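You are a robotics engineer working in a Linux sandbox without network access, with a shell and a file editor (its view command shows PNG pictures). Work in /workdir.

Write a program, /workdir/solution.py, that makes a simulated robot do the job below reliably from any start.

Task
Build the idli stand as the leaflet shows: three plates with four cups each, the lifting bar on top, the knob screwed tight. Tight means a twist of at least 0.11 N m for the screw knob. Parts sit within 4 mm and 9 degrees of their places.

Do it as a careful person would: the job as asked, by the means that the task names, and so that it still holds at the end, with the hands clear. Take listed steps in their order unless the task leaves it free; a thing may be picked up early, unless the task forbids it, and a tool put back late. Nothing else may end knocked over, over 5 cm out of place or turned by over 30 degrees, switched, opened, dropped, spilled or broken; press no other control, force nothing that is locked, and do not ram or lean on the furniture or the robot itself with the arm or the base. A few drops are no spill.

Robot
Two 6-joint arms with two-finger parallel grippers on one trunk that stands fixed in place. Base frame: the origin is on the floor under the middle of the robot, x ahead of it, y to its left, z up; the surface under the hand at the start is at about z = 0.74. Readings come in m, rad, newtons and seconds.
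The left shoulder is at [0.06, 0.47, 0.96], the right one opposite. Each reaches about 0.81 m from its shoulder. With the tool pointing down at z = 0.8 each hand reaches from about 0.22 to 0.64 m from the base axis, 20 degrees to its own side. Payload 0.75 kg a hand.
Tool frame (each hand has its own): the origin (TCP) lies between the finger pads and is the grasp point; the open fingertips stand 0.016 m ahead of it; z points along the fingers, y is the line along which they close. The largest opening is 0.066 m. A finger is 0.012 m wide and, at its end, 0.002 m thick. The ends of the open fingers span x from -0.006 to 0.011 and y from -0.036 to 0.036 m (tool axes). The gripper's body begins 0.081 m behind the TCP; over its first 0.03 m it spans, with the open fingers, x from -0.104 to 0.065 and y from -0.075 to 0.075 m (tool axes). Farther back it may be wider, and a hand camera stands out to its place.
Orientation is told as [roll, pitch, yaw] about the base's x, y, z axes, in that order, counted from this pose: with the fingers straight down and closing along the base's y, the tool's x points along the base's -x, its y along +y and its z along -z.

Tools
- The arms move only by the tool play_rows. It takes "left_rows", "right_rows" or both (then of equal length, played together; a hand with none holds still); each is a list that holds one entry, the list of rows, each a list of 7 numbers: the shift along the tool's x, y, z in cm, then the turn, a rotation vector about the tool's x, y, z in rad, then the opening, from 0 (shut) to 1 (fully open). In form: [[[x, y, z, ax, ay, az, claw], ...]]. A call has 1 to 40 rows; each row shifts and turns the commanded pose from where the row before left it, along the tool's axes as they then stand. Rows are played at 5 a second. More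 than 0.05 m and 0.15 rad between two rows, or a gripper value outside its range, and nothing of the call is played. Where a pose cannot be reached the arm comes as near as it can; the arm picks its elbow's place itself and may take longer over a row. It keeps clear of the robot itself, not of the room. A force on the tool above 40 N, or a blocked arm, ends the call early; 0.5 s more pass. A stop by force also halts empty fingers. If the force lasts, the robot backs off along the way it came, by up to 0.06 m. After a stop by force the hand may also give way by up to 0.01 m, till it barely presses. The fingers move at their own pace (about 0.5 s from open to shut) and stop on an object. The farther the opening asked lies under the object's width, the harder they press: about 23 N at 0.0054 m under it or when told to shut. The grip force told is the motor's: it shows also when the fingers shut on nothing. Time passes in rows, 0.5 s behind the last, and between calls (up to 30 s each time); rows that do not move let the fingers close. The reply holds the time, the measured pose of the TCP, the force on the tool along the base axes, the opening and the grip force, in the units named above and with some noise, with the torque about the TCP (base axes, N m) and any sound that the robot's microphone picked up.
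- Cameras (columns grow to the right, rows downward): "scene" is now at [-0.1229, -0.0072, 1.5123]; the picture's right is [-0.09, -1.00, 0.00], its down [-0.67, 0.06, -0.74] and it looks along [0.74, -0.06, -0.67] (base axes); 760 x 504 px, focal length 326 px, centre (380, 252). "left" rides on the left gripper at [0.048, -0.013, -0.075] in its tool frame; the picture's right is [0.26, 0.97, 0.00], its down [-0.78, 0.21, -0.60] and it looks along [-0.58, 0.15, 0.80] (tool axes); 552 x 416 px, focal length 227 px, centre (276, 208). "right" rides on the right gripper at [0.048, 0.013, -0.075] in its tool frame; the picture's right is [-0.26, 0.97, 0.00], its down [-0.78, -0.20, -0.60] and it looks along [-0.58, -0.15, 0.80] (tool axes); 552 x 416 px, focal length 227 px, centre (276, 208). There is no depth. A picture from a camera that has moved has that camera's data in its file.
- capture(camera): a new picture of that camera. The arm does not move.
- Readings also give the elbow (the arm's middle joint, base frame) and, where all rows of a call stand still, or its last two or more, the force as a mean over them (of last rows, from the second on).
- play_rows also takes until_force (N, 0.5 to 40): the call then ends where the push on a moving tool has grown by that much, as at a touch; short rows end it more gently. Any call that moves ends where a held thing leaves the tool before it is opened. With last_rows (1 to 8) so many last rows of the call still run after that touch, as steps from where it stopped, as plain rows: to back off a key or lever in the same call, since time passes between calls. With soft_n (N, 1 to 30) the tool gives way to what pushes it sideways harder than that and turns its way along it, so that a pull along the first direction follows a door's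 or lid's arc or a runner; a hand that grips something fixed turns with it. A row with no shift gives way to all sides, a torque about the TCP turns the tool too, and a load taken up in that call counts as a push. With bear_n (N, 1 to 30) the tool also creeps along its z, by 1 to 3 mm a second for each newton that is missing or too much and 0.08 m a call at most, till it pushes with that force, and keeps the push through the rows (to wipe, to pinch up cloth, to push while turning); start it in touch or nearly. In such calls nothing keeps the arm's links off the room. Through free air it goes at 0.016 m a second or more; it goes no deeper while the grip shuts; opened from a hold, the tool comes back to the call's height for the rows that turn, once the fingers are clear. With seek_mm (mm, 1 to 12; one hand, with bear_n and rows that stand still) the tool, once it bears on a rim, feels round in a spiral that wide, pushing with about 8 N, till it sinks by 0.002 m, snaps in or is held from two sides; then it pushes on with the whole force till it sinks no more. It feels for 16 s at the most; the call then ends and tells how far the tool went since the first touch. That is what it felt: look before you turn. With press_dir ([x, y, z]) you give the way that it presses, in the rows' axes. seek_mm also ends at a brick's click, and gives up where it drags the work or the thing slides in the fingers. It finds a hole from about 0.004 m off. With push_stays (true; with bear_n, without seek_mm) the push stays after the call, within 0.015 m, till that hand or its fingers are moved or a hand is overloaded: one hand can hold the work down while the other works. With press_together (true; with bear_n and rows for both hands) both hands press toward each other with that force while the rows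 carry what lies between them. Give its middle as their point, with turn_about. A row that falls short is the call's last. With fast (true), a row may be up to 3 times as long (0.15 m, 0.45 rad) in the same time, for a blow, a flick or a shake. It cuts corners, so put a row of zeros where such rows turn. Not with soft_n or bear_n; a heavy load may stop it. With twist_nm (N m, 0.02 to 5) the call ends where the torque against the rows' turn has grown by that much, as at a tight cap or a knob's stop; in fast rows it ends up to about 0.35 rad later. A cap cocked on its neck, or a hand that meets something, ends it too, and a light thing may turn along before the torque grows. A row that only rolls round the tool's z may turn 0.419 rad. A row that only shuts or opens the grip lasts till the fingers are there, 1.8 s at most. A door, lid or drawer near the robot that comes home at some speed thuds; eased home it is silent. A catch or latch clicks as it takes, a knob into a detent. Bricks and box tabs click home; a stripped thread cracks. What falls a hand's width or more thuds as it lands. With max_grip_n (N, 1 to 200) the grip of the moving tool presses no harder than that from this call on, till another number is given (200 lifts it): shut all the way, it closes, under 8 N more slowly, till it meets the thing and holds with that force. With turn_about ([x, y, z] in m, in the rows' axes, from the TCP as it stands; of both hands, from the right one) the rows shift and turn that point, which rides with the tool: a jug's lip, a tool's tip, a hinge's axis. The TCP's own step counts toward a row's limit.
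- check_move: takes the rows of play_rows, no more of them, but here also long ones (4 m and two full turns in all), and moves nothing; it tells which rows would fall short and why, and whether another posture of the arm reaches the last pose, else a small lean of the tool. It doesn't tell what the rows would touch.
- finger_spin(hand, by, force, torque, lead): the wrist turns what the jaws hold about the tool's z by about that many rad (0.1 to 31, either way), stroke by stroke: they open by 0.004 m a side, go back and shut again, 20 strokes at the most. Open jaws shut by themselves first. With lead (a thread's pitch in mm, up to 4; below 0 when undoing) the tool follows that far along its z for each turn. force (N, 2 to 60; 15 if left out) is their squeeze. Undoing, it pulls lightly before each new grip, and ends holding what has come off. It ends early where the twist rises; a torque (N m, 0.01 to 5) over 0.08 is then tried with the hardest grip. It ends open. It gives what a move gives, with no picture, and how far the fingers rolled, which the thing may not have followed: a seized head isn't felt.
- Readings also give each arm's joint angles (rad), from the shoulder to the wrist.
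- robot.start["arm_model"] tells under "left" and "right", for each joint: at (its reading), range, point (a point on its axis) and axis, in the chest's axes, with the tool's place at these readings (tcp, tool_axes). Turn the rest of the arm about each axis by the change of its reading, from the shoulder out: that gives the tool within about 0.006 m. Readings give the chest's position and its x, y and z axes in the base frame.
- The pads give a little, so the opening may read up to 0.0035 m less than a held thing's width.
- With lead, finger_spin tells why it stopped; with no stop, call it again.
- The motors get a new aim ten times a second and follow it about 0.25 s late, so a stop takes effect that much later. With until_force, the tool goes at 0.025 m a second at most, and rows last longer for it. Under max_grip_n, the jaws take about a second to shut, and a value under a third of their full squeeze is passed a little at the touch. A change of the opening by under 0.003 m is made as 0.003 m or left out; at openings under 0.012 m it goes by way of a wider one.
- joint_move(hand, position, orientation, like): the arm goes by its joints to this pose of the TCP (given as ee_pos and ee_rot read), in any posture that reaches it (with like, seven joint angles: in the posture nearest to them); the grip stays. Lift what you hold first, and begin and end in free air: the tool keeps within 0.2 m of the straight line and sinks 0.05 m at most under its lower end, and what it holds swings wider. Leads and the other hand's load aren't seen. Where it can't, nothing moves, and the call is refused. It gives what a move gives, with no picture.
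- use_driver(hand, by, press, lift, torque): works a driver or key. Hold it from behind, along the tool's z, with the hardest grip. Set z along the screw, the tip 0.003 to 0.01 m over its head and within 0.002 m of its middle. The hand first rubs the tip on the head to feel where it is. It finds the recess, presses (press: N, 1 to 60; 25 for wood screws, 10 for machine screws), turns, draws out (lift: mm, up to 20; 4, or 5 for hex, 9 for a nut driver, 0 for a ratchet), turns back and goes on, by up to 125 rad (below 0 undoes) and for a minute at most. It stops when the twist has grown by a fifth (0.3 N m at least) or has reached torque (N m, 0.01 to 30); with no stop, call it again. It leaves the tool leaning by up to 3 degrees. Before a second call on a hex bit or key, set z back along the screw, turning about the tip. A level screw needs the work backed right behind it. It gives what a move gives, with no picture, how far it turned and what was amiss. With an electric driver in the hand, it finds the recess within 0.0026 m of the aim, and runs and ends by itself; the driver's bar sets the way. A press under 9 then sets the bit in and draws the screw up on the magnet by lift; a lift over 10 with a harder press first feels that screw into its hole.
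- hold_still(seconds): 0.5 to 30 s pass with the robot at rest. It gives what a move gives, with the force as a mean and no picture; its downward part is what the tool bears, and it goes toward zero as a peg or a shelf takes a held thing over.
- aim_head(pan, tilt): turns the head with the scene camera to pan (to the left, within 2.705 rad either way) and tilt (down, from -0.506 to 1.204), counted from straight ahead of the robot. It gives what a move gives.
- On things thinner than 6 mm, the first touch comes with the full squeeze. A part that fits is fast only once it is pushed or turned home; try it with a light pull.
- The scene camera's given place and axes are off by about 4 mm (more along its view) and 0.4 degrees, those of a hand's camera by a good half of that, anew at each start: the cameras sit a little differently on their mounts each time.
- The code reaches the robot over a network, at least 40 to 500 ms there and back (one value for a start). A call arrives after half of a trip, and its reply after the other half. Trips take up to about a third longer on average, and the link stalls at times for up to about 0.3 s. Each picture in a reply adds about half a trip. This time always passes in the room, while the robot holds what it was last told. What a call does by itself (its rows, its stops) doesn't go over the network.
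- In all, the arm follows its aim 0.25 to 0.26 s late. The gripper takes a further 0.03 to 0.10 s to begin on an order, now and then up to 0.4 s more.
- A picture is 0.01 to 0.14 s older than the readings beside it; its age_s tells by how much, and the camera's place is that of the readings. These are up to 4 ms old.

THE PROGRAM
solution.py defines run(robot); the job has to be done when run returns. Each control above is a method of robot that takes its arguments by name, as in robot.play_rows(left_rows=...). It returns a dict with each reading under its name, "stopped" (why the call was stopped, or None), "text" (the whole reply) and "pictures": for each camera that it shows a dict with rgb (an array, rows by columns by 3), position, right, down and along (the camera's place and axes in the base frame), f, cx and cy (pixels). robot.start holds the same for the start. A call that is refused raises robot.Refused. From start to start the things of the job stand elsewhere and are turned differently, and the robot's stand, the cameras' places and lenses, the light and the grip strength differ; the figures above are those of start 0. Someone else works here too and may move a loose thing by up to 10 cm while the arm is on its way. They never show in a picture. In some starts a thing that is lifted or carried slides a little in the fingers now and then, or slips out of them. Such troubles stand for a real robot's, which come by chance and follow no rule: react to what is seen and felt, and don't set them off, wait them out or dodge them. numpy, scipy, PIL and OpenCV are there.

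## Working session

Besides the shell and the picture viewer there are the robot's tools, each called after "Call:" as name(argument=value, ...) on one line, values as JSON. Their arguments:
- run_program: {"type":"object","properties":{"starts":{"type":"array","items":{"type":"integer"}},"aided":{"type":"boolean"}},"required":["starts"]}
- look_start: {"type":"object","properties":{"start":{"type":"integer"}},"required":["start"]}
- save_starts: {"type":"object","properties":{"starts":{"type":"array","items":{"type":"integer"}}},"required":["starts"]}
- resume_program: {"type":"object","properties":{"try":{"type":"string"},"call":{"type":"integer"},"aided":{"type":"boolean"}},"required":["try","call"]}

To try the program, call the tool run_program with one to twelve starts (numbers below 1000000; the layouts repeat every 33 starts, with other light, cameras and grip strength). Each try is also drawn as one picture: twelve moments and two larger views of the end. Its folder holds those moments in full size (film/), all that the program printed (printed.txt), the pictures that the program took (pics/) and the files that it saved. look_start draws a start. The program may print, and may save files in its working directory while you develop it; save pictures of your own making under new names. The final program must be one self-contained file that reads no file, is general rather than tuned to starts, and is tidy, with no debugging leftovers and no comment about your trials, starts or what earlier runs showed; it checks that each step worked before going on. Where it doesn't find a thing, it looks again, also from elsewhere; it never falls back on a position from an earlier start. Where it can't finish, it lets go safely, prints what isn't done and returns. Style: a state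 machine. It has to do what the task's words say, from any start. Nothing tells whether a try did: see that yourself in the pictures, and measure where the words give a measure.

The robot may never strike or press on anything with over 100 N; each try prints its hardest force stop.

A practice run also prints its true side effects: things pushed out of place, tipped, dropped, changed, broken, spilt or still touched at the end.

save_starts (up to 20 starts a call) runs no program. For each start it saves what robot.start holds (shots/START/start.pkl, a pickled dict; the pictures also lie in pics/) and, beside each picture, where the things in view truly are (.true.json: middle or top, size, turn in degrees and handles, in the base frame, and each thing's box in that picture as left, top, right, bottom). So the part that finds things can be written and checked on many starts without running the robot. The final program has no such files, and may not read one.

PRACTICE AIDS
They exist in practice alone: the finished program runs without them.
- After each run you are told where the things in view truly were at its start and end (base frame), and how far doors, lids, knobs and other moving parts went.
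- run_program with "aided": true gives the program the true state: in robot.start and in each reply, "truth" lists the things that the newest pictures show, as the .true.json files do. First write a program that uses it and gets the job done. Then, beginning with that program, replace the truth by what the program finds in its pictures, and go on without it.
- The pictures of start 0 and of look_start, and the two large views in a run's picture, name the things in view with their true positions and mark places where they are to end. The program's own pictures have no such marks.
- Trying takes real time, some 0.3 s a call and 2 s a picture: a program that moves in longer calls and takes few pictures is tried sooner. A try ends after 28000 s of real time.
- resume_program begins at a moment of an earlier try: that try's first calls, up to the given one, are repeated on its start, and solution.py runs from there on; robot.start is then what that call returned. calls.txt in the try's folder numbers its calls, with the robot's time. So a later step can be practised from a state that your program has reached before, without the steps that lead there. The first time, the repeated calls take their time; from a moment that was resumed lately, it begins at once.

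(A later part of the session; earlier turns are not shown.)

View /workdir/runs/038_start221/film.png

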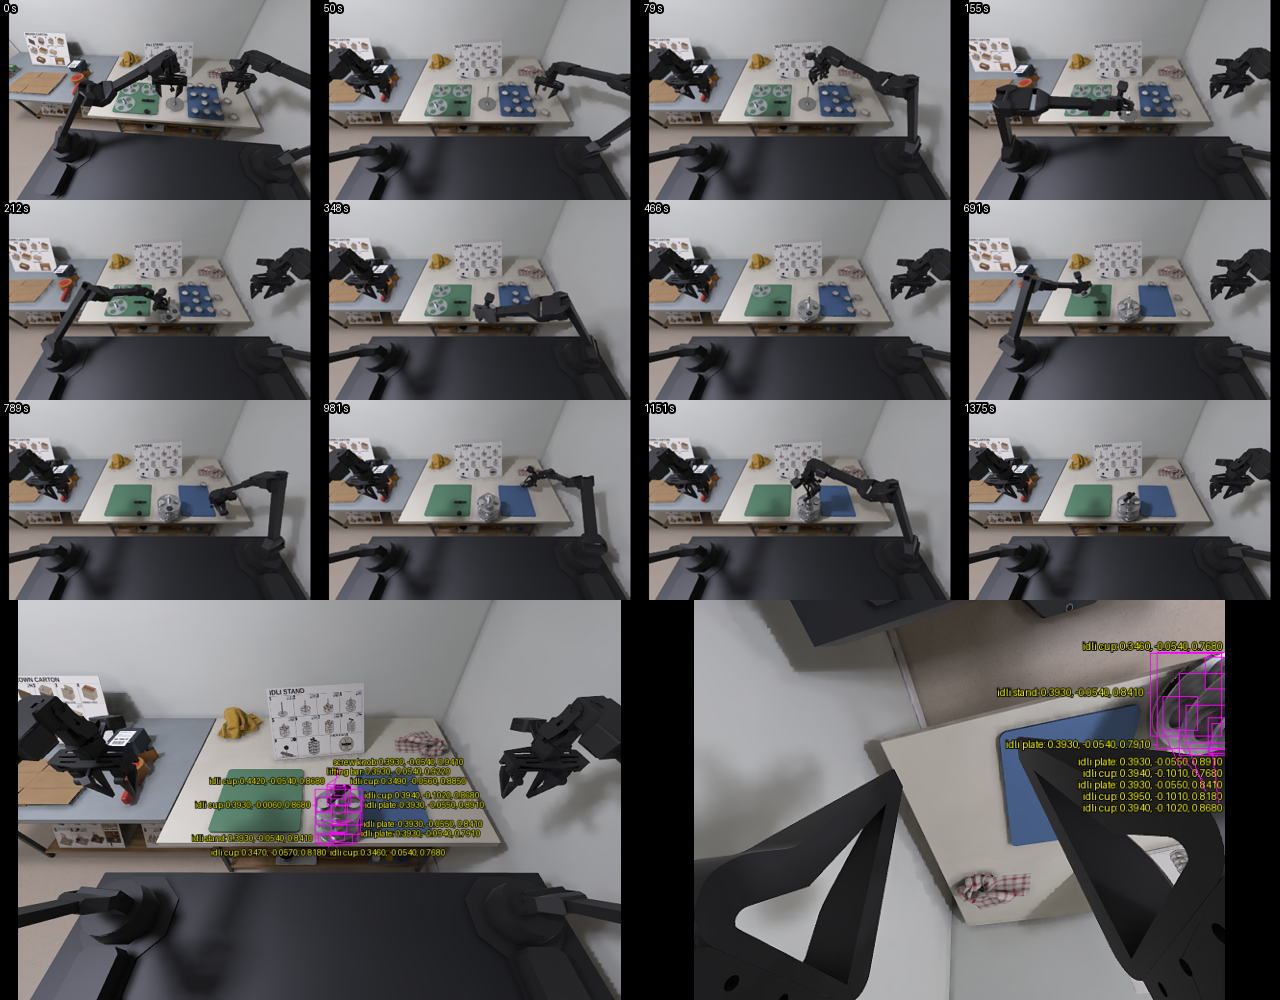

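```bash
cd /workdir && cat src/h_job.py
```

```text
# ---------------------------------------------------------------- the job

TABLE_AREA = {STAND: ((0.25, -0.2), (0.7, 0.15)), PLATE: ((0.22, -0.05), (0.78, 0.58)), BAR: ((0.22, -0.05), (0.72, 0.55)),
              KNOB: ((0.22, -0.05), (0.72, 0.55)), CUP: ((0.2, -0.58), (0.82, 0.06))}
OVERVIEWS = {'left': ((-0.03, 0, 0, 5), (0.1, -0.08, -35, 20), (0.1, 0.12, 40, 20), (-0.06, 0.05, 60, 5), (-0.14, -0.08, 20, 0)),
             'right': ((0, 0, 0, 10), (-0.11, -0.1, -40, 0), (-0.1, 0.08, 30, 5), (0.17, 0.1, -10, 25), (0.14, -0.12, 35, 20))}
SIDEWAYS = ((30, 35), (-30, 35), (0, 45), (30, 50), (-30, 50), (0, 20))
MOST_STEPS, MOST_TROUBLES = 700, 25
STROKE, TIGHT = 2.6, 0.11


def from_side(swing):
    """Ways (turn and lean of the tool, degrees) to look at a thing from about this side."""
    return [(swing, 10 + abs(swing) / 5), (swing, 35), (swing + 30, 20), (swing - 30, 20),
            (swing / 2 + 25, 35), (swing / 2 - 25, 35), (swing / 2 + 25, 50), (swing / 2 - 25, 50)]


class Job:
    """The state machine.  Each state is a method that returns the next state, or None at the end."""

    def __init__(self, robot):
        self.robot, self.room = robot, Room()
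        self.left, self.right = Arm(robot, 'left', self.room), Arm(robot, 'right', self.room)
        self.seats, self.stand = leaflet(self.room), self.room.stand
        self.arm, self.plan, self.head, self.lookouts = self.left, None, None, None
        self.view, self.gone = None, set()
        self.steps = self.troubles = self.tours = self.slides = self.strokes = 0
        self.sized_up, self.tight, self.drags = False, False, [0.035]

    def run(self):
        state = self.begin
        while state:
            self.steps += 1
            if self.steps > MOST_STEPS or self.troubles > MOST_TROUBLES:
                state = self.finish
            try:
                state = state()
            except (Trouble, self.robot.Refused) as trouble:
                print(f'{state.__name__}: {trouble}')
                self.troubles += 1
                state = None if state == self.finish else self.recover

    # ------------------------------------------------------------ looking

    def use(self, arm):
        """Makes room for this arm by parking the other."""
        if arm is not self.arm:
            self.arm.park()
        self.arm = arm
        return arm

    def scene(self):
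        """Takes a picture with the head's camera."""
        picture = self.robot.capture(camera='scene')['pictures']['scene']
        self.head = self.head or Camera(self.room.estimate, picture_pose(picture), spread(5, 5, 7, 0.45, 0.45, 0.45))
        return View(picture, self.head)

    def look(self):
        """Takes a picture with the working arm and checks all parts in it; tells which were seen."""
        self.view, seen, self.gone = self.arm.picture(), set(), set()
        handled = self.plan.part if self.plan else self.seats[-1].part
        distances = {part: np.linalg.norm(part.middle() - self.view.pose.p) for part in self.room.parts if part.known}
        for part in sorted(distances, key=lambda part: distances[part] / part.shape.radius):
            found = self.room.check(self.view, part, part is handled or not part.proven) if distances[part] < 0.4 else None
            if found:
                seen.add(part)
            elif found is False and part is not self.arm.held and distances[part] < 0.28:
                self.gone.add(part)
        built = set(self.room.built())
        if self.gone & built and not seen & built:
            self.stand.proven = False
        for part in sorted(self.gone - built, key=distances.get):
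            part.known = False
            self.room.discover(self.view, part.shape, part.pose().p - 0.13, part.pose().p + 0.13, part.shape.tilts)
        return seen

    def look_at(self, arm, point, distance, ways=from_side(0)):
        """Looks at a point from the first free one of the ways (turn and lean, degrees); None if none is free."""
        for swing, lean in ways:
            R = tool_axes(bearing(point - arm.chain.shoulder) + swing * DEG, lean * DEG)
            pose = arm.viewpoint(point, R, distance)
            q = arm.posture(pose, 0.04)
            if q is not None and arm.room_at(q, self.room.solids(), arm.gap) > 0.025 and self.use(arm).reach(pose):
                return self.look()
        return None

    def nearer_arm(self, point):
        return self.left if point[1] > self.stand.pose().p[1] else self.right

    def discover_around(self, point):
        """Looks in the last picture for any missing part near a point; a faint outline counts as a hint."""
        for shape in TABLE_AREA:
            self.room.discover(self.view, shape, np.maximum(point[:2] - 0.18, (0.2, -0.6)),
                               np.minimum(point[:2] + 0.18, (0.85, 0.6)), shape.tilts, FAINT)

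    def overviews(self):
        for arm, mat in zip((self.left, self.right), self.room.mats):
            for dx, dy, swing, lean in OVERVIEWS[arm.side]:
                yield arm, np.r_[mat.mean(0) + [dx, dy], MAT], ((swing, lean), (swing / 2, lean + 12), (0, 0))

    # ------------------------------------------------------------ states: finding things

    def begin(self):
        """Takes both hands out of the scene camera's way."""
        self.robot.play_rows(left_rows=[[[1, 0, -3, 0, 0, 0, 1]] * 3])
        for arm in (self.left, self.right):
            arm.jump(arm.chain.solve(arm.home))
        self.robot.aim_head(pan=0., tilt=0.85)
        return self.survey

    def survey(self):
        """Finds the mats and the parts, and calibrates both arms on them."""
        scene = self.scene()
        if not self.room.find_mats(scene):
            raise Trouble('the mats are not to be seen')
        for shape, (low, high) in TABLE_AREA.items():
            self.room.discover(scene, shape, low, high, (0,))
        for arm, point, ways in self.overviews():
            if self.look_at(arm, point, 0.27, ways) is not None:
                for shape, (low, high) in TABLE_AREA.items():
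                    self.room.discover(self.view, shape, np.maximum(point[:2] - 0.22, low), np.minimum(point[:2] + 0.22, high), shape.tilts[:2])
        scene.pose = self.head.pose()
        self.room.find_mats(scene)
        return self.choose

    def examine(self):
        """Looks at a doubtful part from several sides till it is proven.  One that is missed twice is not there."""
        part = self.doubtful()[0]
        point, misses = part.middle(), 0
        arms = (self.right, self.left) * 2 if self.room.over_stand(point) else (self.nearer_arm(point),) * 4
        for arm, swing in zip(arms, (0, 55, -55, 15)):
            seen = self.look_at(arm, point, 0.2, from_side(swing))
            if seen is not None and part not in seen:
                misses += 1
                if part.known and not self.room.over_stand(point):
                    part.known = False
                    self.room.discover(self.view, part.shape, point - 0.04, point + 0.04, part.shape.tilts, 1)
                    part.known = True
            if part.proven or not part.known or misses > 1 + part.joined:
                break
        if part.joined and part.credit > 0:
            part.proven = True
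        elif part.joined:
            next(seat for seat in self.seats if seat.part is part).vacate()
        part.known = part.known and part.proven
        return self.choose

    def size_up(self):
        """Looks at the knob from three sides to tell how it lies, for from any one it is much like a ball."""
        knob, views = self.room.knob, []
        point = knob.middle()
        for swing in (0, 65, -65):
            if self.look_at(self.nearer_arm(point), point, 0.18, [(swing, 45), *from_side(swing)[1:]]) is not None:
                views.append(self.view)
        self.sized_up = knob.known and np.linalg.norm(knob.middle() - point) < 0.015
        if self.sized_up and views:
            self.room.weigh_attitudes(knob, views)
        return self.choose

    def search(self):
        """Looks from one more place for the missing parts."""
        self.lookouts = self.lookouts or self.tour()
        if not next(self.lookouts, False):
            self.lookouts, self.tours = None, self.tours + 1
        return self.choose

    def find_stand(self):
        """Looks for the stand, which may have been moved, first from afar and then from near by."""
        self.arm.park()
        self.room.find_stand(self.scene())
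        for arm in (self.right, self.left):
            if self.look_at(arm, self.stand.middle() - 0.03 * UP, 0.28) is not None and self.room.find_stand(self.view):
                self.look()
                for part in self.room.built():
                    part.proven = True
                return self.choose
        self.stand.known = self.stand.joined
        raise Trouble('the stand is not to be seen')

    def tour(self):
        """Looks for the missing parts, one picture at a time: where they were last, from above, then all over."""
        for part in [part for part in self.room.parts if not part.known and part.last_place is not None]:
            point, seats = self.room.surface(part.last_place), [seat for seat in self.due() if seat.shape is part.shape]
            for arm, swing in product((self.right, self.left), (0, 45)) if self.room.over_stand(point, 0.12) else ():
                if not part.known and self.look_at(arm, self.room.deck(), 0.22, ((swing, 30), (-swing, 35), (swing, 45))) is not None:
                    self.room.discover_on_stand(self.view, part.shape, [seat.pose() for seat in seats])
                    self.discover_around(point)
                yield True
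            for swing in (0, 55, -55):
                if not part.known and self.look_at(self.nearer_arm(point), point, 0.25, from_side(swing)) is not None:
                    self.discover_around(point)
                yield True
        self.arm.park()
        scene = self.scene()
        for shape in TABLE_AREA:
            self.room.discover(scene, shape, (0.2, -0.58), (0.82, 0.58), shape.tilts)
        yield True
        side = -1 if self.room.missing(CUP) else 1
        for y, dx in product((0.25, 0.42, 0.08, -0.08, -0.25, -0.42), (0.03, 0.18, 0.33)):
            point = np.array([self.room.front + dx, side * y, MAT]) + 0.05 * toward(2.4 * self.tours) * (self.tours > 0)
            if self.look_at(self.nearer_arm(point), point, 0.27, from_side((0, 45, -45)[self.tours % 3])) is not None:
                self.discover_around(point)
            yield True

    # ------------------------------------------------------------ states: planning

    def due(self):
        """The empty seats of the first step that is not done."""
        empty = [seat for seat in self.seats if not seat.part]
        return [seat for seat in empty if seat.step == empty[0].step]

    def doubtful(self):
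        return [part for part in self.room.parts if part.known and not part.proven]

    def choose(self):
        """Decides on the next step."""
        if len(self.room.mats) < 2:
            return self.survey
        if self.stand.known and not self.stand.proven:
            return self.find_stand
        if self.doubtful():
            return self.examine
        for seat in self.due():
            for part in self.room.loose(seat.shape):
                if seat.suits(part):
                    seat.fill(part)
        due, parts = self.due(), self.room.parts
        lacking = not self.stand.known or bool(due) and not self.room.loose(due[0].shape)
        if not all(part.known for part in parts) and self.tours < 1 + 2 * lacking:
            return self.search
        self.lookouts, self.tours = None, 0 if all(part.known for part in parts) else self.tours
        if lacking:
            return self.finish
        if not due:
            return self.inspect if self.tight else self.tighten
        if due[0].shape is KNOB and not self.sized_up and not self.room.over_stand(self.room.knob.middle()):
            return self.size_up
        self.plan, self.sized_up = None, False
        if self.slides < 6 and not self.stand_is_handy():
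            self.plan = self.plan_slide()
        self.plan = self.plan or self.plan_part(max(due, key=lambda seat: np.linalg.norm(seat.pose().p - self.right.chain.shoulder)))
        return self.fetch

    def stand_is_handy(self):
        """Tells whether the right hand can work all over the stand; one that is begun is moved only at need."""
        pose, begun = self.stand.pose(), self.stand.joined
        away = (pose.p - self.right.chain.shoulder)[:2]
        square = abs(wrap(pose.yaw - bearing(away), np.pi / 2)) < 14 * DEG
        spare = 0 if begun else 0.003 if self.slides else 0.007
        return np.linalg.norm(away) > 0.44 and can_screw(self.right, pose.p, spare) and (square or begun)

    def plan_slide(self):
        """Plans to draw the stand to a work spot, as long as enough of its post is bare."""
        plates = sum(part.shape is PLATE for part in self.room.built())
        for spot in work_spots(self.room, self.right)[:50:5] if plates < 3 else ():
            plans = [plan for plan in (slide_plan(arm, self.stand, spot, plates) for arm in (self.right, self.left)) if plan]
            if plans:
                return max(plans, key=lambda plan: plan.worth)
        return None

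    def plan_part(self, seat):
        """Plans to bring a part to the seat, or else to lay it, or what is in its way, in a better place."""
        arms, grip = (self.right, self.left) if seat.shape is CUP else (self.left, self.right), GRIPS[seat.shape]
        parts = sorted(self.room.loose(seat.shape), key=lambda part: np.linalg.norm(part.pose().p - self.stand.pose().p))
        parts = [part for part in parts if self.room.over_stand(part.middle())] or parts
        goals, plans = [seat.carrier().pose() @ goal for goal in seat.goals()], []
        for opening in (grip.wide, grip.close):
            for part in parts:
                plans += filter(None, [best_plan(arms[0], part, grip_for(part).holds, opening, goals, seat.rise, seat)])
                if plans and max(plan.worth for plan in plans) > 2.5:
                    break
            if plans:
                return max(plans, key=lambda plan: plan.worth)
        in_the_way = [other for shape in (KNOB, BAR, CUP, PLATE) for other in self.room.loose(shape)
                      if other not in parts and clearance(parts[0].middle()[None], other.solids())[0] < 0.07]
        for least, part in product((1 * MM, -3.5 * MM), parts + in_the_way):
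            plan = aside_plan(arms, part, least)
            if plan:
                return plan
        parts[0].proven = False
        raise Trouble(f'no way to bring a {seat.shape.name} to its place')

    # ------------------------------------------------------------ states: handling

    def fetch(self):
        """Goes to the part, looks at it again and closes the fingers on it."""
        plan, grip = self.plan, self.plan.grip
        arm, part = self.use(plan.arm), plan.part
        arm.opening, before, within = plan.opening, part.pose(), part.pose().inverse() @ plan.tool
        arm.travel(backed(plan.tool))
        if not any(seen.rides_on(part) for seen in self.look()):
            part.proven = False
            raise Trouble(f'the {part.shape.name} is not where it was')
        if np.linalg.norm(part.pose().p - before.p) > 0.008 or part.pose().axis @ before.axis < np.cos(9 * DEG):
            raise Trouble(f'the {part.shape.name} has shifted')
        tool = part.pose() @ within
        arm.move([tool + (backed(tool).p - tool.p) * 0.4, tool], 0.008)
        arm.settle(tool, 2 * MM)
        arm.grip(0, max_grip_n=grip.force)
        if abs(arm.gap - grip.width) > 0.005:
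            part.proven = False
            raise Trouble(f'the fingers have closed to {arm.gap / MM:.0f} mm on the {part.shape.name}')
        if part is self.stand:
            return self.slide
        pose = tool @ plan.hold.inverse()
        arm.take(part, pose + -arm.pose().inner(pose.outer(grip.point))[1] * arm.pose().R[:, 1])
        arm.move([arm.pose() + lift_of(part.shape) * UP])
        return self.carry

    def slide(self):
        """Draws the stand over the table to its work spot."""
        arm, plan = self.arm, self.plan
        self.slides += 1
        tool, within = plan.goals[0] + 0.003 * UP, arm.pose().inverse() @ self.stand.pose()
        arm.move([tool], 0.008, free=False)
        arm.move([tool + (tool.p - arm.pose().p) * [0.7, 0.7, 0]], 0.004, pressing=True)
        pose = min(twins(STAND, arm.pose() @ plan.hold.inverse()), key=lambda twin: np.linalg.norm(twin - arm.pose() @ within))
        self.stand.reset(Pose([*pose.p[:2], TABLE], rz(pose.yaw)), spread(4, 4, 0.1, 0.03, 0.03, 4))
        arm.grip(GRIPS[STAND].narrow)
        arm.move([backed(arm.pose())])
        self.stand.proven = any(seen.rides_on(self.stand) for seen in self.look())
        for arm in (self.right, self.left):
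            for swing in (35, -35):
                self.look_at(arm, self.stand.middle() + 0.02 * UP, 0.18, ((swing, 45), (swing, 35)))
        return self.choose

    def look_at_held(self):
        """Measures how the part lies in the fingers, and all else in the picture; tells which parts were seen."""
        arm, plan = self.arm, self.plan
        for amount in (1, 4):
            arm.held.loosen(arm.play_in_fingers(amount))
            seen = self.look() if arm.holds() else ()
            if arm.holds() and plan.seat is self.seats[-1] and self.knob_is_askew():
                plan.tries = max(plan.tries, 1)
                break
            if arm.held in seen or arm.holds() and plan.tries > 1:
                return seen
        raise Trouble(f'the {arm.held.shape.name} is not held as it was')

    def knob_is_askew(self):
        """Tells whether the knob lies so far from its planned hold that its bore may be anywhere."""
        slip, grip = self.plan.hold @ self.arm.held.local, self.plan.grip
        return self.arm.gap > grip.width + 0.5 * MM or slip.tilt > 15 * DEG or np.linalg.norm(slip.outer(grip.point) - grip.point) > 0.008

    def carry(self):
        """Brings the held part over its goal."""
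        arm, plan, seat = self.arm, self.plan, self.plan.seat
        self.look_at_held()
        goals = [seat.carrier().pose() @ goal for goal in seat.goals()] if seat else plan.goals
        rise = seat.rise if seat else lift_of(plan.part.shape)
        options = rated(arm, plan.part, [arm.tool_for(goal) for goal in goals], plan.release, rise, -2 * MM)
        best = [k for _, _, k in sorted(options, key=lambda item: swing(arm.wrist.q, item[1]) - item[0])[:3]]
        chosen = best[arm.travel(*[arm.tool_for(goals[k] + rise * UP) for k in best])]
        plan.goal = seat.goals()[chosen] if seat else goals[chosen]
        seen = self.look_at_held()
        if not seat:
            return self.set_down
        if not any(part in seen for part in self.room.built()):
            before = self.stand.pose()
            if not self.room.find_stand(self.scene().without_arms()) or np.linalg.norm(self.stand.pose().p - before.p) > 0.006:
                self.stand.proven = False
                raise Trouble('the stand is not where it was')
        return self.lower if seat.shape is CUP else self.thread

    def goal(self, height=0., twist=0):
        """The tool's pose that holds the part at a height over its goal, twisted by some degrees."""
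        frame = self.plan.seat.carrier().pose() if self.plan.seat else Pose()
        return self.arm.tool_for(frame @ self.plan.goal @ Pose(R=rz(twist * DEG)) + height * UP)

    def height(self):
        """How high the held part is over its goal."""
        return self.arm.pose().p[2] - self.goal().p[2]

    def thread(self):
        """Feels the part's bore over the post's tip."""
        arm, seat = self.arm, self.plan.seat
        tip, width = TIP - seat.local.p[2], 1.3 * MM if seat.shape is KNOB else 3 * MM
        for shift in [np.zeros(3)] * 2 + [width * toward(k * 2.4) * (1 + k / 8) for k in range(8)]:
            arm.move([self.goal(tip + 0.006) + shift], 0.005)
            arm.settle(self.goal(tip + 0.005) + shift, 0.8 * MM)
            arm.move([self.goal(max(tip - 0.012, -0.002)) + shift], 0.004, free=False)
            if self.height() < tip - 0.005:
                return self.ease_off if seat.shape is KNOB else self.pass_shoulder
            arm.move([self.goal(tip + 0.012)], 0.006, free=False)
            self.look_at_held()
        raise Trouble('the bore does not find the post')

    def ease_off(self):
        """Slackens the grip bit by bit, so that a cocked knob slides onto the thread and does not spring off the post."""
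        arm = self.arm
        for force in (6, 2):
            arm.grip(0, max_grip_n=force)
        for play in (0.0035, 0.0075):
            arm.grip(arm.width + play)
        return self.let_go

    def pass_shoulder(self):
        """Twists a square bore to and fro till it slips over the post's shoulder."""
        shoulder = SHOULDER - self.plan.seat.local.p[2]
        for twist in (0, 6, -6, -12, 12, 18, -18):
            self.arm.move([self.goal(shoulder - 0.012, twist)], 0.004, pressing=True)
            if self.height() < max(shoulder - 0.007, 0.003):
                return self.square_up if self.plan.seat is self.seats[0] else self.lower
        raise Trouble('the bore does not pass the shoulder of the post')

    def square_up(self):
        """Twists the first plate through the play of its bore both ways, which sets the post square to it."""
        self.arm.move([self.goal(0.015)], 0.007, free=False)
        twists = [self.goal(0.015, twist) for twist in (9.5, -9.5, 0)]
        if self.arm.trace(twists):
            self.arm.move(twists, 0.004, free=False)
        return self.lower

    def lower(self):
        """Lowers the part onto its seat."""
        arm, seat = self.arm, self.plan.seat
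        if seat.shape is CUP:
            arm.move([self.goal(0.023)], 0.008)
            arm.settle(self.goal(0.022), 1.6 * MM)
        arm.move([self.goal(-0.001)], 0.007, free=False)
        for depth in (0.005, 0.01):
            if self.height() > 0.003:
                arm.move([self.goal(-depth)], 0.004, pressing=True)
        if self.height() > 0.008:
            raise Trouble(f'the {seat.shape.name} sticks {self.height() / MM:.0f} mm over its seat')
        return self.let_go

    def set_down(self):
        """Lowers the part onto the table, to take it anew."""
        self.arm.move([self.goal(0.001)], 0.007, free=False)
        return self.let_go

    def let_go(self):
        """Opens the fingers and draws them off the part."""
        self.arm.grip(self.plan.release)
        self.arm.drop()
        self.arm.move([backed(self.arm.pose())], 0.008)
        if self.plan.seat:
            return self.verify
        self.plan.part.proven = False
        self.look()
        return self.choose

    def verify(self):
        """Checks that the part sits right; one that does not is loose again."""
        seat, part = self.plan.seat, self.plan.part
        self.stand.loosen(spread(0.5, 0.5, 0, 0, 0, 0.5) if seat.shape is CUP else spread(2, 2, 0, 0, 0, 2))
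        part.reset(seat.carrier().pose() @ self.plan.goal, SNUG + spread(0, 0, 3 * (seat.shape is KNOB), 0, 0, 0), seat.carrier())
        seen = part in self.look() or part in (self.look_at(self.arm, part.middle(), 0.17, SIDEWAYS) or ())
        if not (seen and seat.suits(part)):
            part.reset(part.pose(), LOOSE)
            part.known = seen
            raise Trouble(f'the {part.shape.name} does not sit right')
        if seat is self.seats[0]:
            pose = part.pose()
            self.stand.local = Pose(self.stand.local.p, rz(pose.yaw - self.plan.goal.yaw))
            part.local = self.stand.pose().inverse() @ pose
        seat.fill(part)
        for other in self.seats:
            if seat.under and other.under is seat.under and other.part in self.gone:
                other.part.proven = False
        return self.choose

    # ------------------------------------------------------------ states: screwing

    def over_knob(self, heading=None):
        """The upright pose of the tool on the post's axis that has the knob between the pads."""
        heading = bearing(-self.arm.pose().R[:, 0]) if heading is None else heading
        return Pose(self.stand.pose().p + (self.room.knob.local.p[2] + 0.028) * UP, tool_axes(heading, 0))

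    def look_at_knob(self):
        self.stand.loosen(spread(1.5, 1.5, 0, 0, 0, 4))
        self.room.knob.loosen(spread(0, 0, 0.7, 0, 0, 0))
        self.room.bar.loosen(spread(0, 0, 0, 0, 0, 2))
        if not {self.room.knob, self.room.bar} & self.look():
            self.stand.proven = False
            raise Trouble('the knob is not to be seen on the post')

    def tighten(self):
        """Brings the right hand upright round the knob, and measures where the axis of its roll is."""
        arm = self.use(self.right)
        arm.opening, heading = 0.05, bearing(self.stand.pose().p - arm.chain.shoulder)
        self.plan = None
        arm.travel(self.over_knob(heading) + (0.025 * UP - 0.04 * toward(heading)))
        self.look_at_knob()
        arm.move([self.over_knob(heading) + 0.003 * UP], 0.006)
        arm.settle(self.over_knob(heading), 1.5 * MM)
        for angle in (0, 1.6, -2.8):
            arm.roll(angle, 0.4)
            self.look_at_knob()
        return self.stroke

    def stroke(self):
        """Turns the knob by most of a turn, with a light grip and a light push, or till it resists."""
        arm, self.strokes = self.arm, self.strokes + 1
        if self.strokes > 25:
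            return self.finish
        arm.roll(-STROKE - arm.wrist.q[5], 0.4)
        self.look_at_knob()
        arm.settle(self.over_knob(), 1 * MM)
        arm.grip(0, max_grip_n=12)
        if abs(arm.gap - GRIPS[KNOB].width) > 0.005:
            self.seats[-1].vacate()
            raise Trouble('the knob is not between the fingers')
        arm.move([arm.pose() + -0.003 * UP], 0.004, free=False)
        if arm.roll(2 * STROKE - 0.2, 0.13, twist_nm=0.12):
            return self.pull_tight
        self.drags.append(arm.torque[2])
        arm.grip(0.046)
        return self.stroke

    def pull_tight(self):
        """Turns on in small steps with the full grip, till the twist is well over what is asked."""
        arm, twists = self.arm, []
        arm.grip(0, max_grip_n=40)
        while len(twists) < 25 and not self.tight:
            arm.roll(0.01, 0.1)
            twists.append(arm.torque[2] - np.median(self.drags))
            self.tight = np.median([0, *twists[-3:]]) > 1.6 * TIGHT
        self.tight = self.tight or np.median(twists[-9:]) > 1.25 * TIGHT
        arm.grip(0.056)
        away = 0.025 * UP + 0.015 * unit((arm.chain.shoulder - arm.pose().p) * [1, 1, 0])
        arm.roll(-arm.wrist.q[5], 0.4)
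        arm.move([arm.pose() + away], 0.006, free=False)
        return self.choose

    def inspect(self):
        """Looks at the finished stand; a knob that has jammed short of the bar is not tight."""
        self.stand.loosen(spread(3, 3, 0, 0, 0, 8))
        self.room.knob.loosen(spread(0, 0, 2, 0, 0, 0))
        self.look_at(self.right, self.room.knob.middle(), 0.17, SIDEWAYS)
        self.tight = self.room.knob.local.p[2] < 0.1915
        return self.finish if self.tight else self.tighten

    # ------------------------------------------------------------ states: endings

    def recover(self):
        """Gets the arm clear after a step has failed.  A part still held gets one more try, or is put aside."""
        arm, plan, part = self.arm, self.plan, self.arm.held
        self.lookouts = None
        if plan:
            plan.part.failed_grips.append(plan.tool)
        if not arm.holds():
            if part:
                arm.drop()
                part.known, self.tours = False, 0
            arm.grip(max(arm.opening, 0.056))
            arm.withdraw()
            self.plan = None
            return self.choose
        plan.tries += 1
        if plan.tries > 3:
            return self.lay_down
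        if plan.seat and plan.goal and self.height() < plan.seat.rise:
            arm.move([arm.pose() + (plan.seat.rise - self.height()) * UP], 0.007, free=False)
        elif not arm.in_step:
            arm.withdraw()
        plan.goal = None
        if plan.tries > 1 or not self.stand.proven:
            picked = plan.tool @ part.local
            spots = free_spots(self.room, part, arm.chain.shoulder, 0.42)[:12:3] or [self.room.surface(picked.p)]
            plan.seat, plan.goals = None, laid(part, spots, np.eye(3) if plan.seat else picked.R)
        return self.carry

    def lay_down(self):
        """Lowers the held part onto whatever is under it."""
        self.plan.seat = None
        self.arm.sink()
        return self.let_go

    def finish(self):
        """Lets go, takes the hands away and tells what is not done."""
        undone = sorted({(seat.step, seat.shape.name) for seat in self.seats if not seat.part})
        undone = [f'step {step} ({name})' for step, name in undone] + ['screwing the knob tight'] * (not self.tight)
        print('Not done: ' + ', '.join(undone) if undone else 'The stand is built and the knob is tight.')
        if self.arm.holds():
            self.arm.sink()
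        if self.arm.opening == 0:
            self.arm.held = None
            self.arm.grip(0.06)
            self.arm.withdraw()
        self.arm.park()
        return None


def run(robot):
    Job(robot).run()
```

```bash
cd /workdir && ls runs/038_start221/pics | grep png | tail -60 | tr '\n' ' '; echo; sed -n '280,420p' runs/038_start221/calls.txt | awk '{printf "%s:%s:%s ", $1,$2,substr($4,1,5)}'; cat dev/mont.py
```

```text
253_right.png 255_right.png 261_right.png 265_left.png 273_left.png 275_left.png 281_left.png 283_left.png 284_scene.png 292_left.png 295_right.png 302_right.png 304_right.png 309_right.png 312_right.png 319_right.png 321_right.png 327_right.png 329_right.png 337_right.png 343_right.png 345_right.png 347_right.png 352_right.png 354_right.png 357_right.png 361_right.png 363_right.png 366_right.png 370_right.png 372_right.png 379_right.png 381_right.png 387_right.png 389_right.png 394_right.png 397_left.png 402_left.png 405_left.png 413_left.png 415_left.png 417_left.png 420_left.png 422_left.png 427_left.png 429_left.png 441_left.png 444_right.png 448_right.png 450_right.png 453_right.png 455_right.png 462_right.png 471_right.png 481_right.png 489_right.png 497_right.png 505_right.png 513_right.png 545_right.png 
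280:824.0:captu 281:829.9:play_ 282:830.3:captu 283:834.5:play_ 284:836.3:play_ 285:838.1:play_ 286:839.9:play_ 287:842.1:play_ 288:844.7:play_ 289:845.2:captu 290:852.5:play_ 291:854.1:play_ 292:857.3:play_ 293:858.5:joint 294:863.9:play_ 295:864.4:captu 296:869.5:play_ 297:870.0:captu 298:877.9:play_ 299:878.4:captu 300:880.3:play_ 301:883.5:play_ 302:890.5:play_ 303:891.0:captu 304:896.2:play_ 305:896.7:captu 306:906.8:play_ 307:908.2:play_ 308:908.7:captu 309:910.5:play_ 310:913.7:play_ 311:919.6:play_ 312:920.0:captu 313:925.3:play_ 314:925.8:captu 315:929.5:play_ 316:930.0:captu 317:934.4:play_ 318:936.5:play_ 319:939.1:play_ 320:939.6:captu 321:950.1:play_ 322:950.5:captu 323:953.5:play_ 324:955.7:play_ 325:957.5:play_ 326:959.2:play_ 327:960.8:play_ 328:964.0:play_ 329:964.5:captu 330:972.0:play_ 331:972.4:captu 332:976.6:play_ 333:978.4:play_ 334:980.6:play_ 335:983.3:play_ 336:983.8:captu 337:993.0:play_ 338:993.5:captu 339:996.4:play_ 340:998.6:play_ 341:1000.1:play_ 342:1003.3:play_ 343:1003.8:captu 344:1009.8:play_ 345:1014.4:play_ 346:1014.9:captu 347:1019.3:play_ 348:1021.1:play_ 349:1023.5:play_ 350:1026.1:play_ 351:1026.6:captu 352:1036.7:play_ 353:1037.2:captu 354:1039.7:play_ 355:1041.3:play_ 356:1043.7:play_ 357:1046.3:play_ 358:1048.0:play_ 359:1050.4:play_ 360:1053.7:play_ 361:1054.2:captu 362:1058.5:play_ 363:1059.0:captu 364:1063.7:play_ 365:1064.2:captu 366:1073.7:play_ 367:1076.0:play_ 368:1076.5:captu 369:1082.5:play_ 370:1083.0:captu 371:1087.4:play_ 372:1089.9:play_ 373:1092.5:play_ 374:1093.0:captu 375:1104.0:play_ 376:1104.5:captu 377:1107.2:play_ 378:1108.7:play_ 379:1110.5:play_ 380:1112.3:play_ 381:1114.5:play_ 382:1115.9:play_ 383:1117.3:play_ 384:1119.6:play_ 385:1121.2:play_ 386:1122.8:play_ 387:1126.0:play_ 388:1126.5:captu 389:1132.1:play_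 390:1136.3:play_ 391:1136.8:captu 392:1140.7:play_ 393:1142.5:play_ 394:1143.7:play_ 395:1144.2:captu 396:1146.9:play_ 397:1147.4:captu 398:1150.6:play_ 399:1151.1:captu 400:1153.7:play_ 401:1154.1:captu 402:1156.7:play_ 403:1159.3:play_ 404:1161.1:play_ 405:1169.9:play_ 406:1171.5:play_ 407:1175.0:play_ 408:1175.5:captu 409:1177.9:play_ 410:1179.7:play_ 411:1181.5:play_ 412:1183.9:play_ 413:1186.2:play_ 414:1195.0:play_ 415:1196.6:play_ 416:1200.2:play_ 417:1200.6:captu 418:1203.5:play_ 419:1205.1:play_ 420:1206.9:play_ import sys
from PIL import Image,ImageDraw
def mont(files,out,cols=3,scale=1.,rot=True):
    ims=[]
    for f in files:
        m=Image.open(f).convert('RGB')
        if rot and 'scene' not in f and m.size==(552,416): m=m.rotate(180)
        if scale!=1: m=m.resize((int(m.width*scale),int(m.height*scale)),Image.LANCZOS)
        ImageDraw.Draw(m).text((3,3),f.split('/')[-1],fill=(255,255,0));ims.append(m)
    w=max(m.width for m in ims);h=max(m.height for m in ims)
    W=Image.new('RGB',(w*cols,h*((len(ims)+cols-1)//cols)))
    for i,m in enumerate(ims): W.paste(m,((i%cols)*w,(i//cols)*h))
    W.save(out)
if __name__=='__main__': mont(sys.argv[4:],sys.argv[1],int(sys.argv[2]),float(sys.argv[3]))
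```

```bash
cd /workdir && P=runs/038_start221/pics; python dev/mont.py tmp/m1.png 5 0.62 $(for n in 295 302 304 309 312 319 321 327 329 337 343 345 347 352 354 357 361 363 366 370 372 379 381 387 389; do ls $P/${n}_*.png; done)
```

```text
(no output)
```

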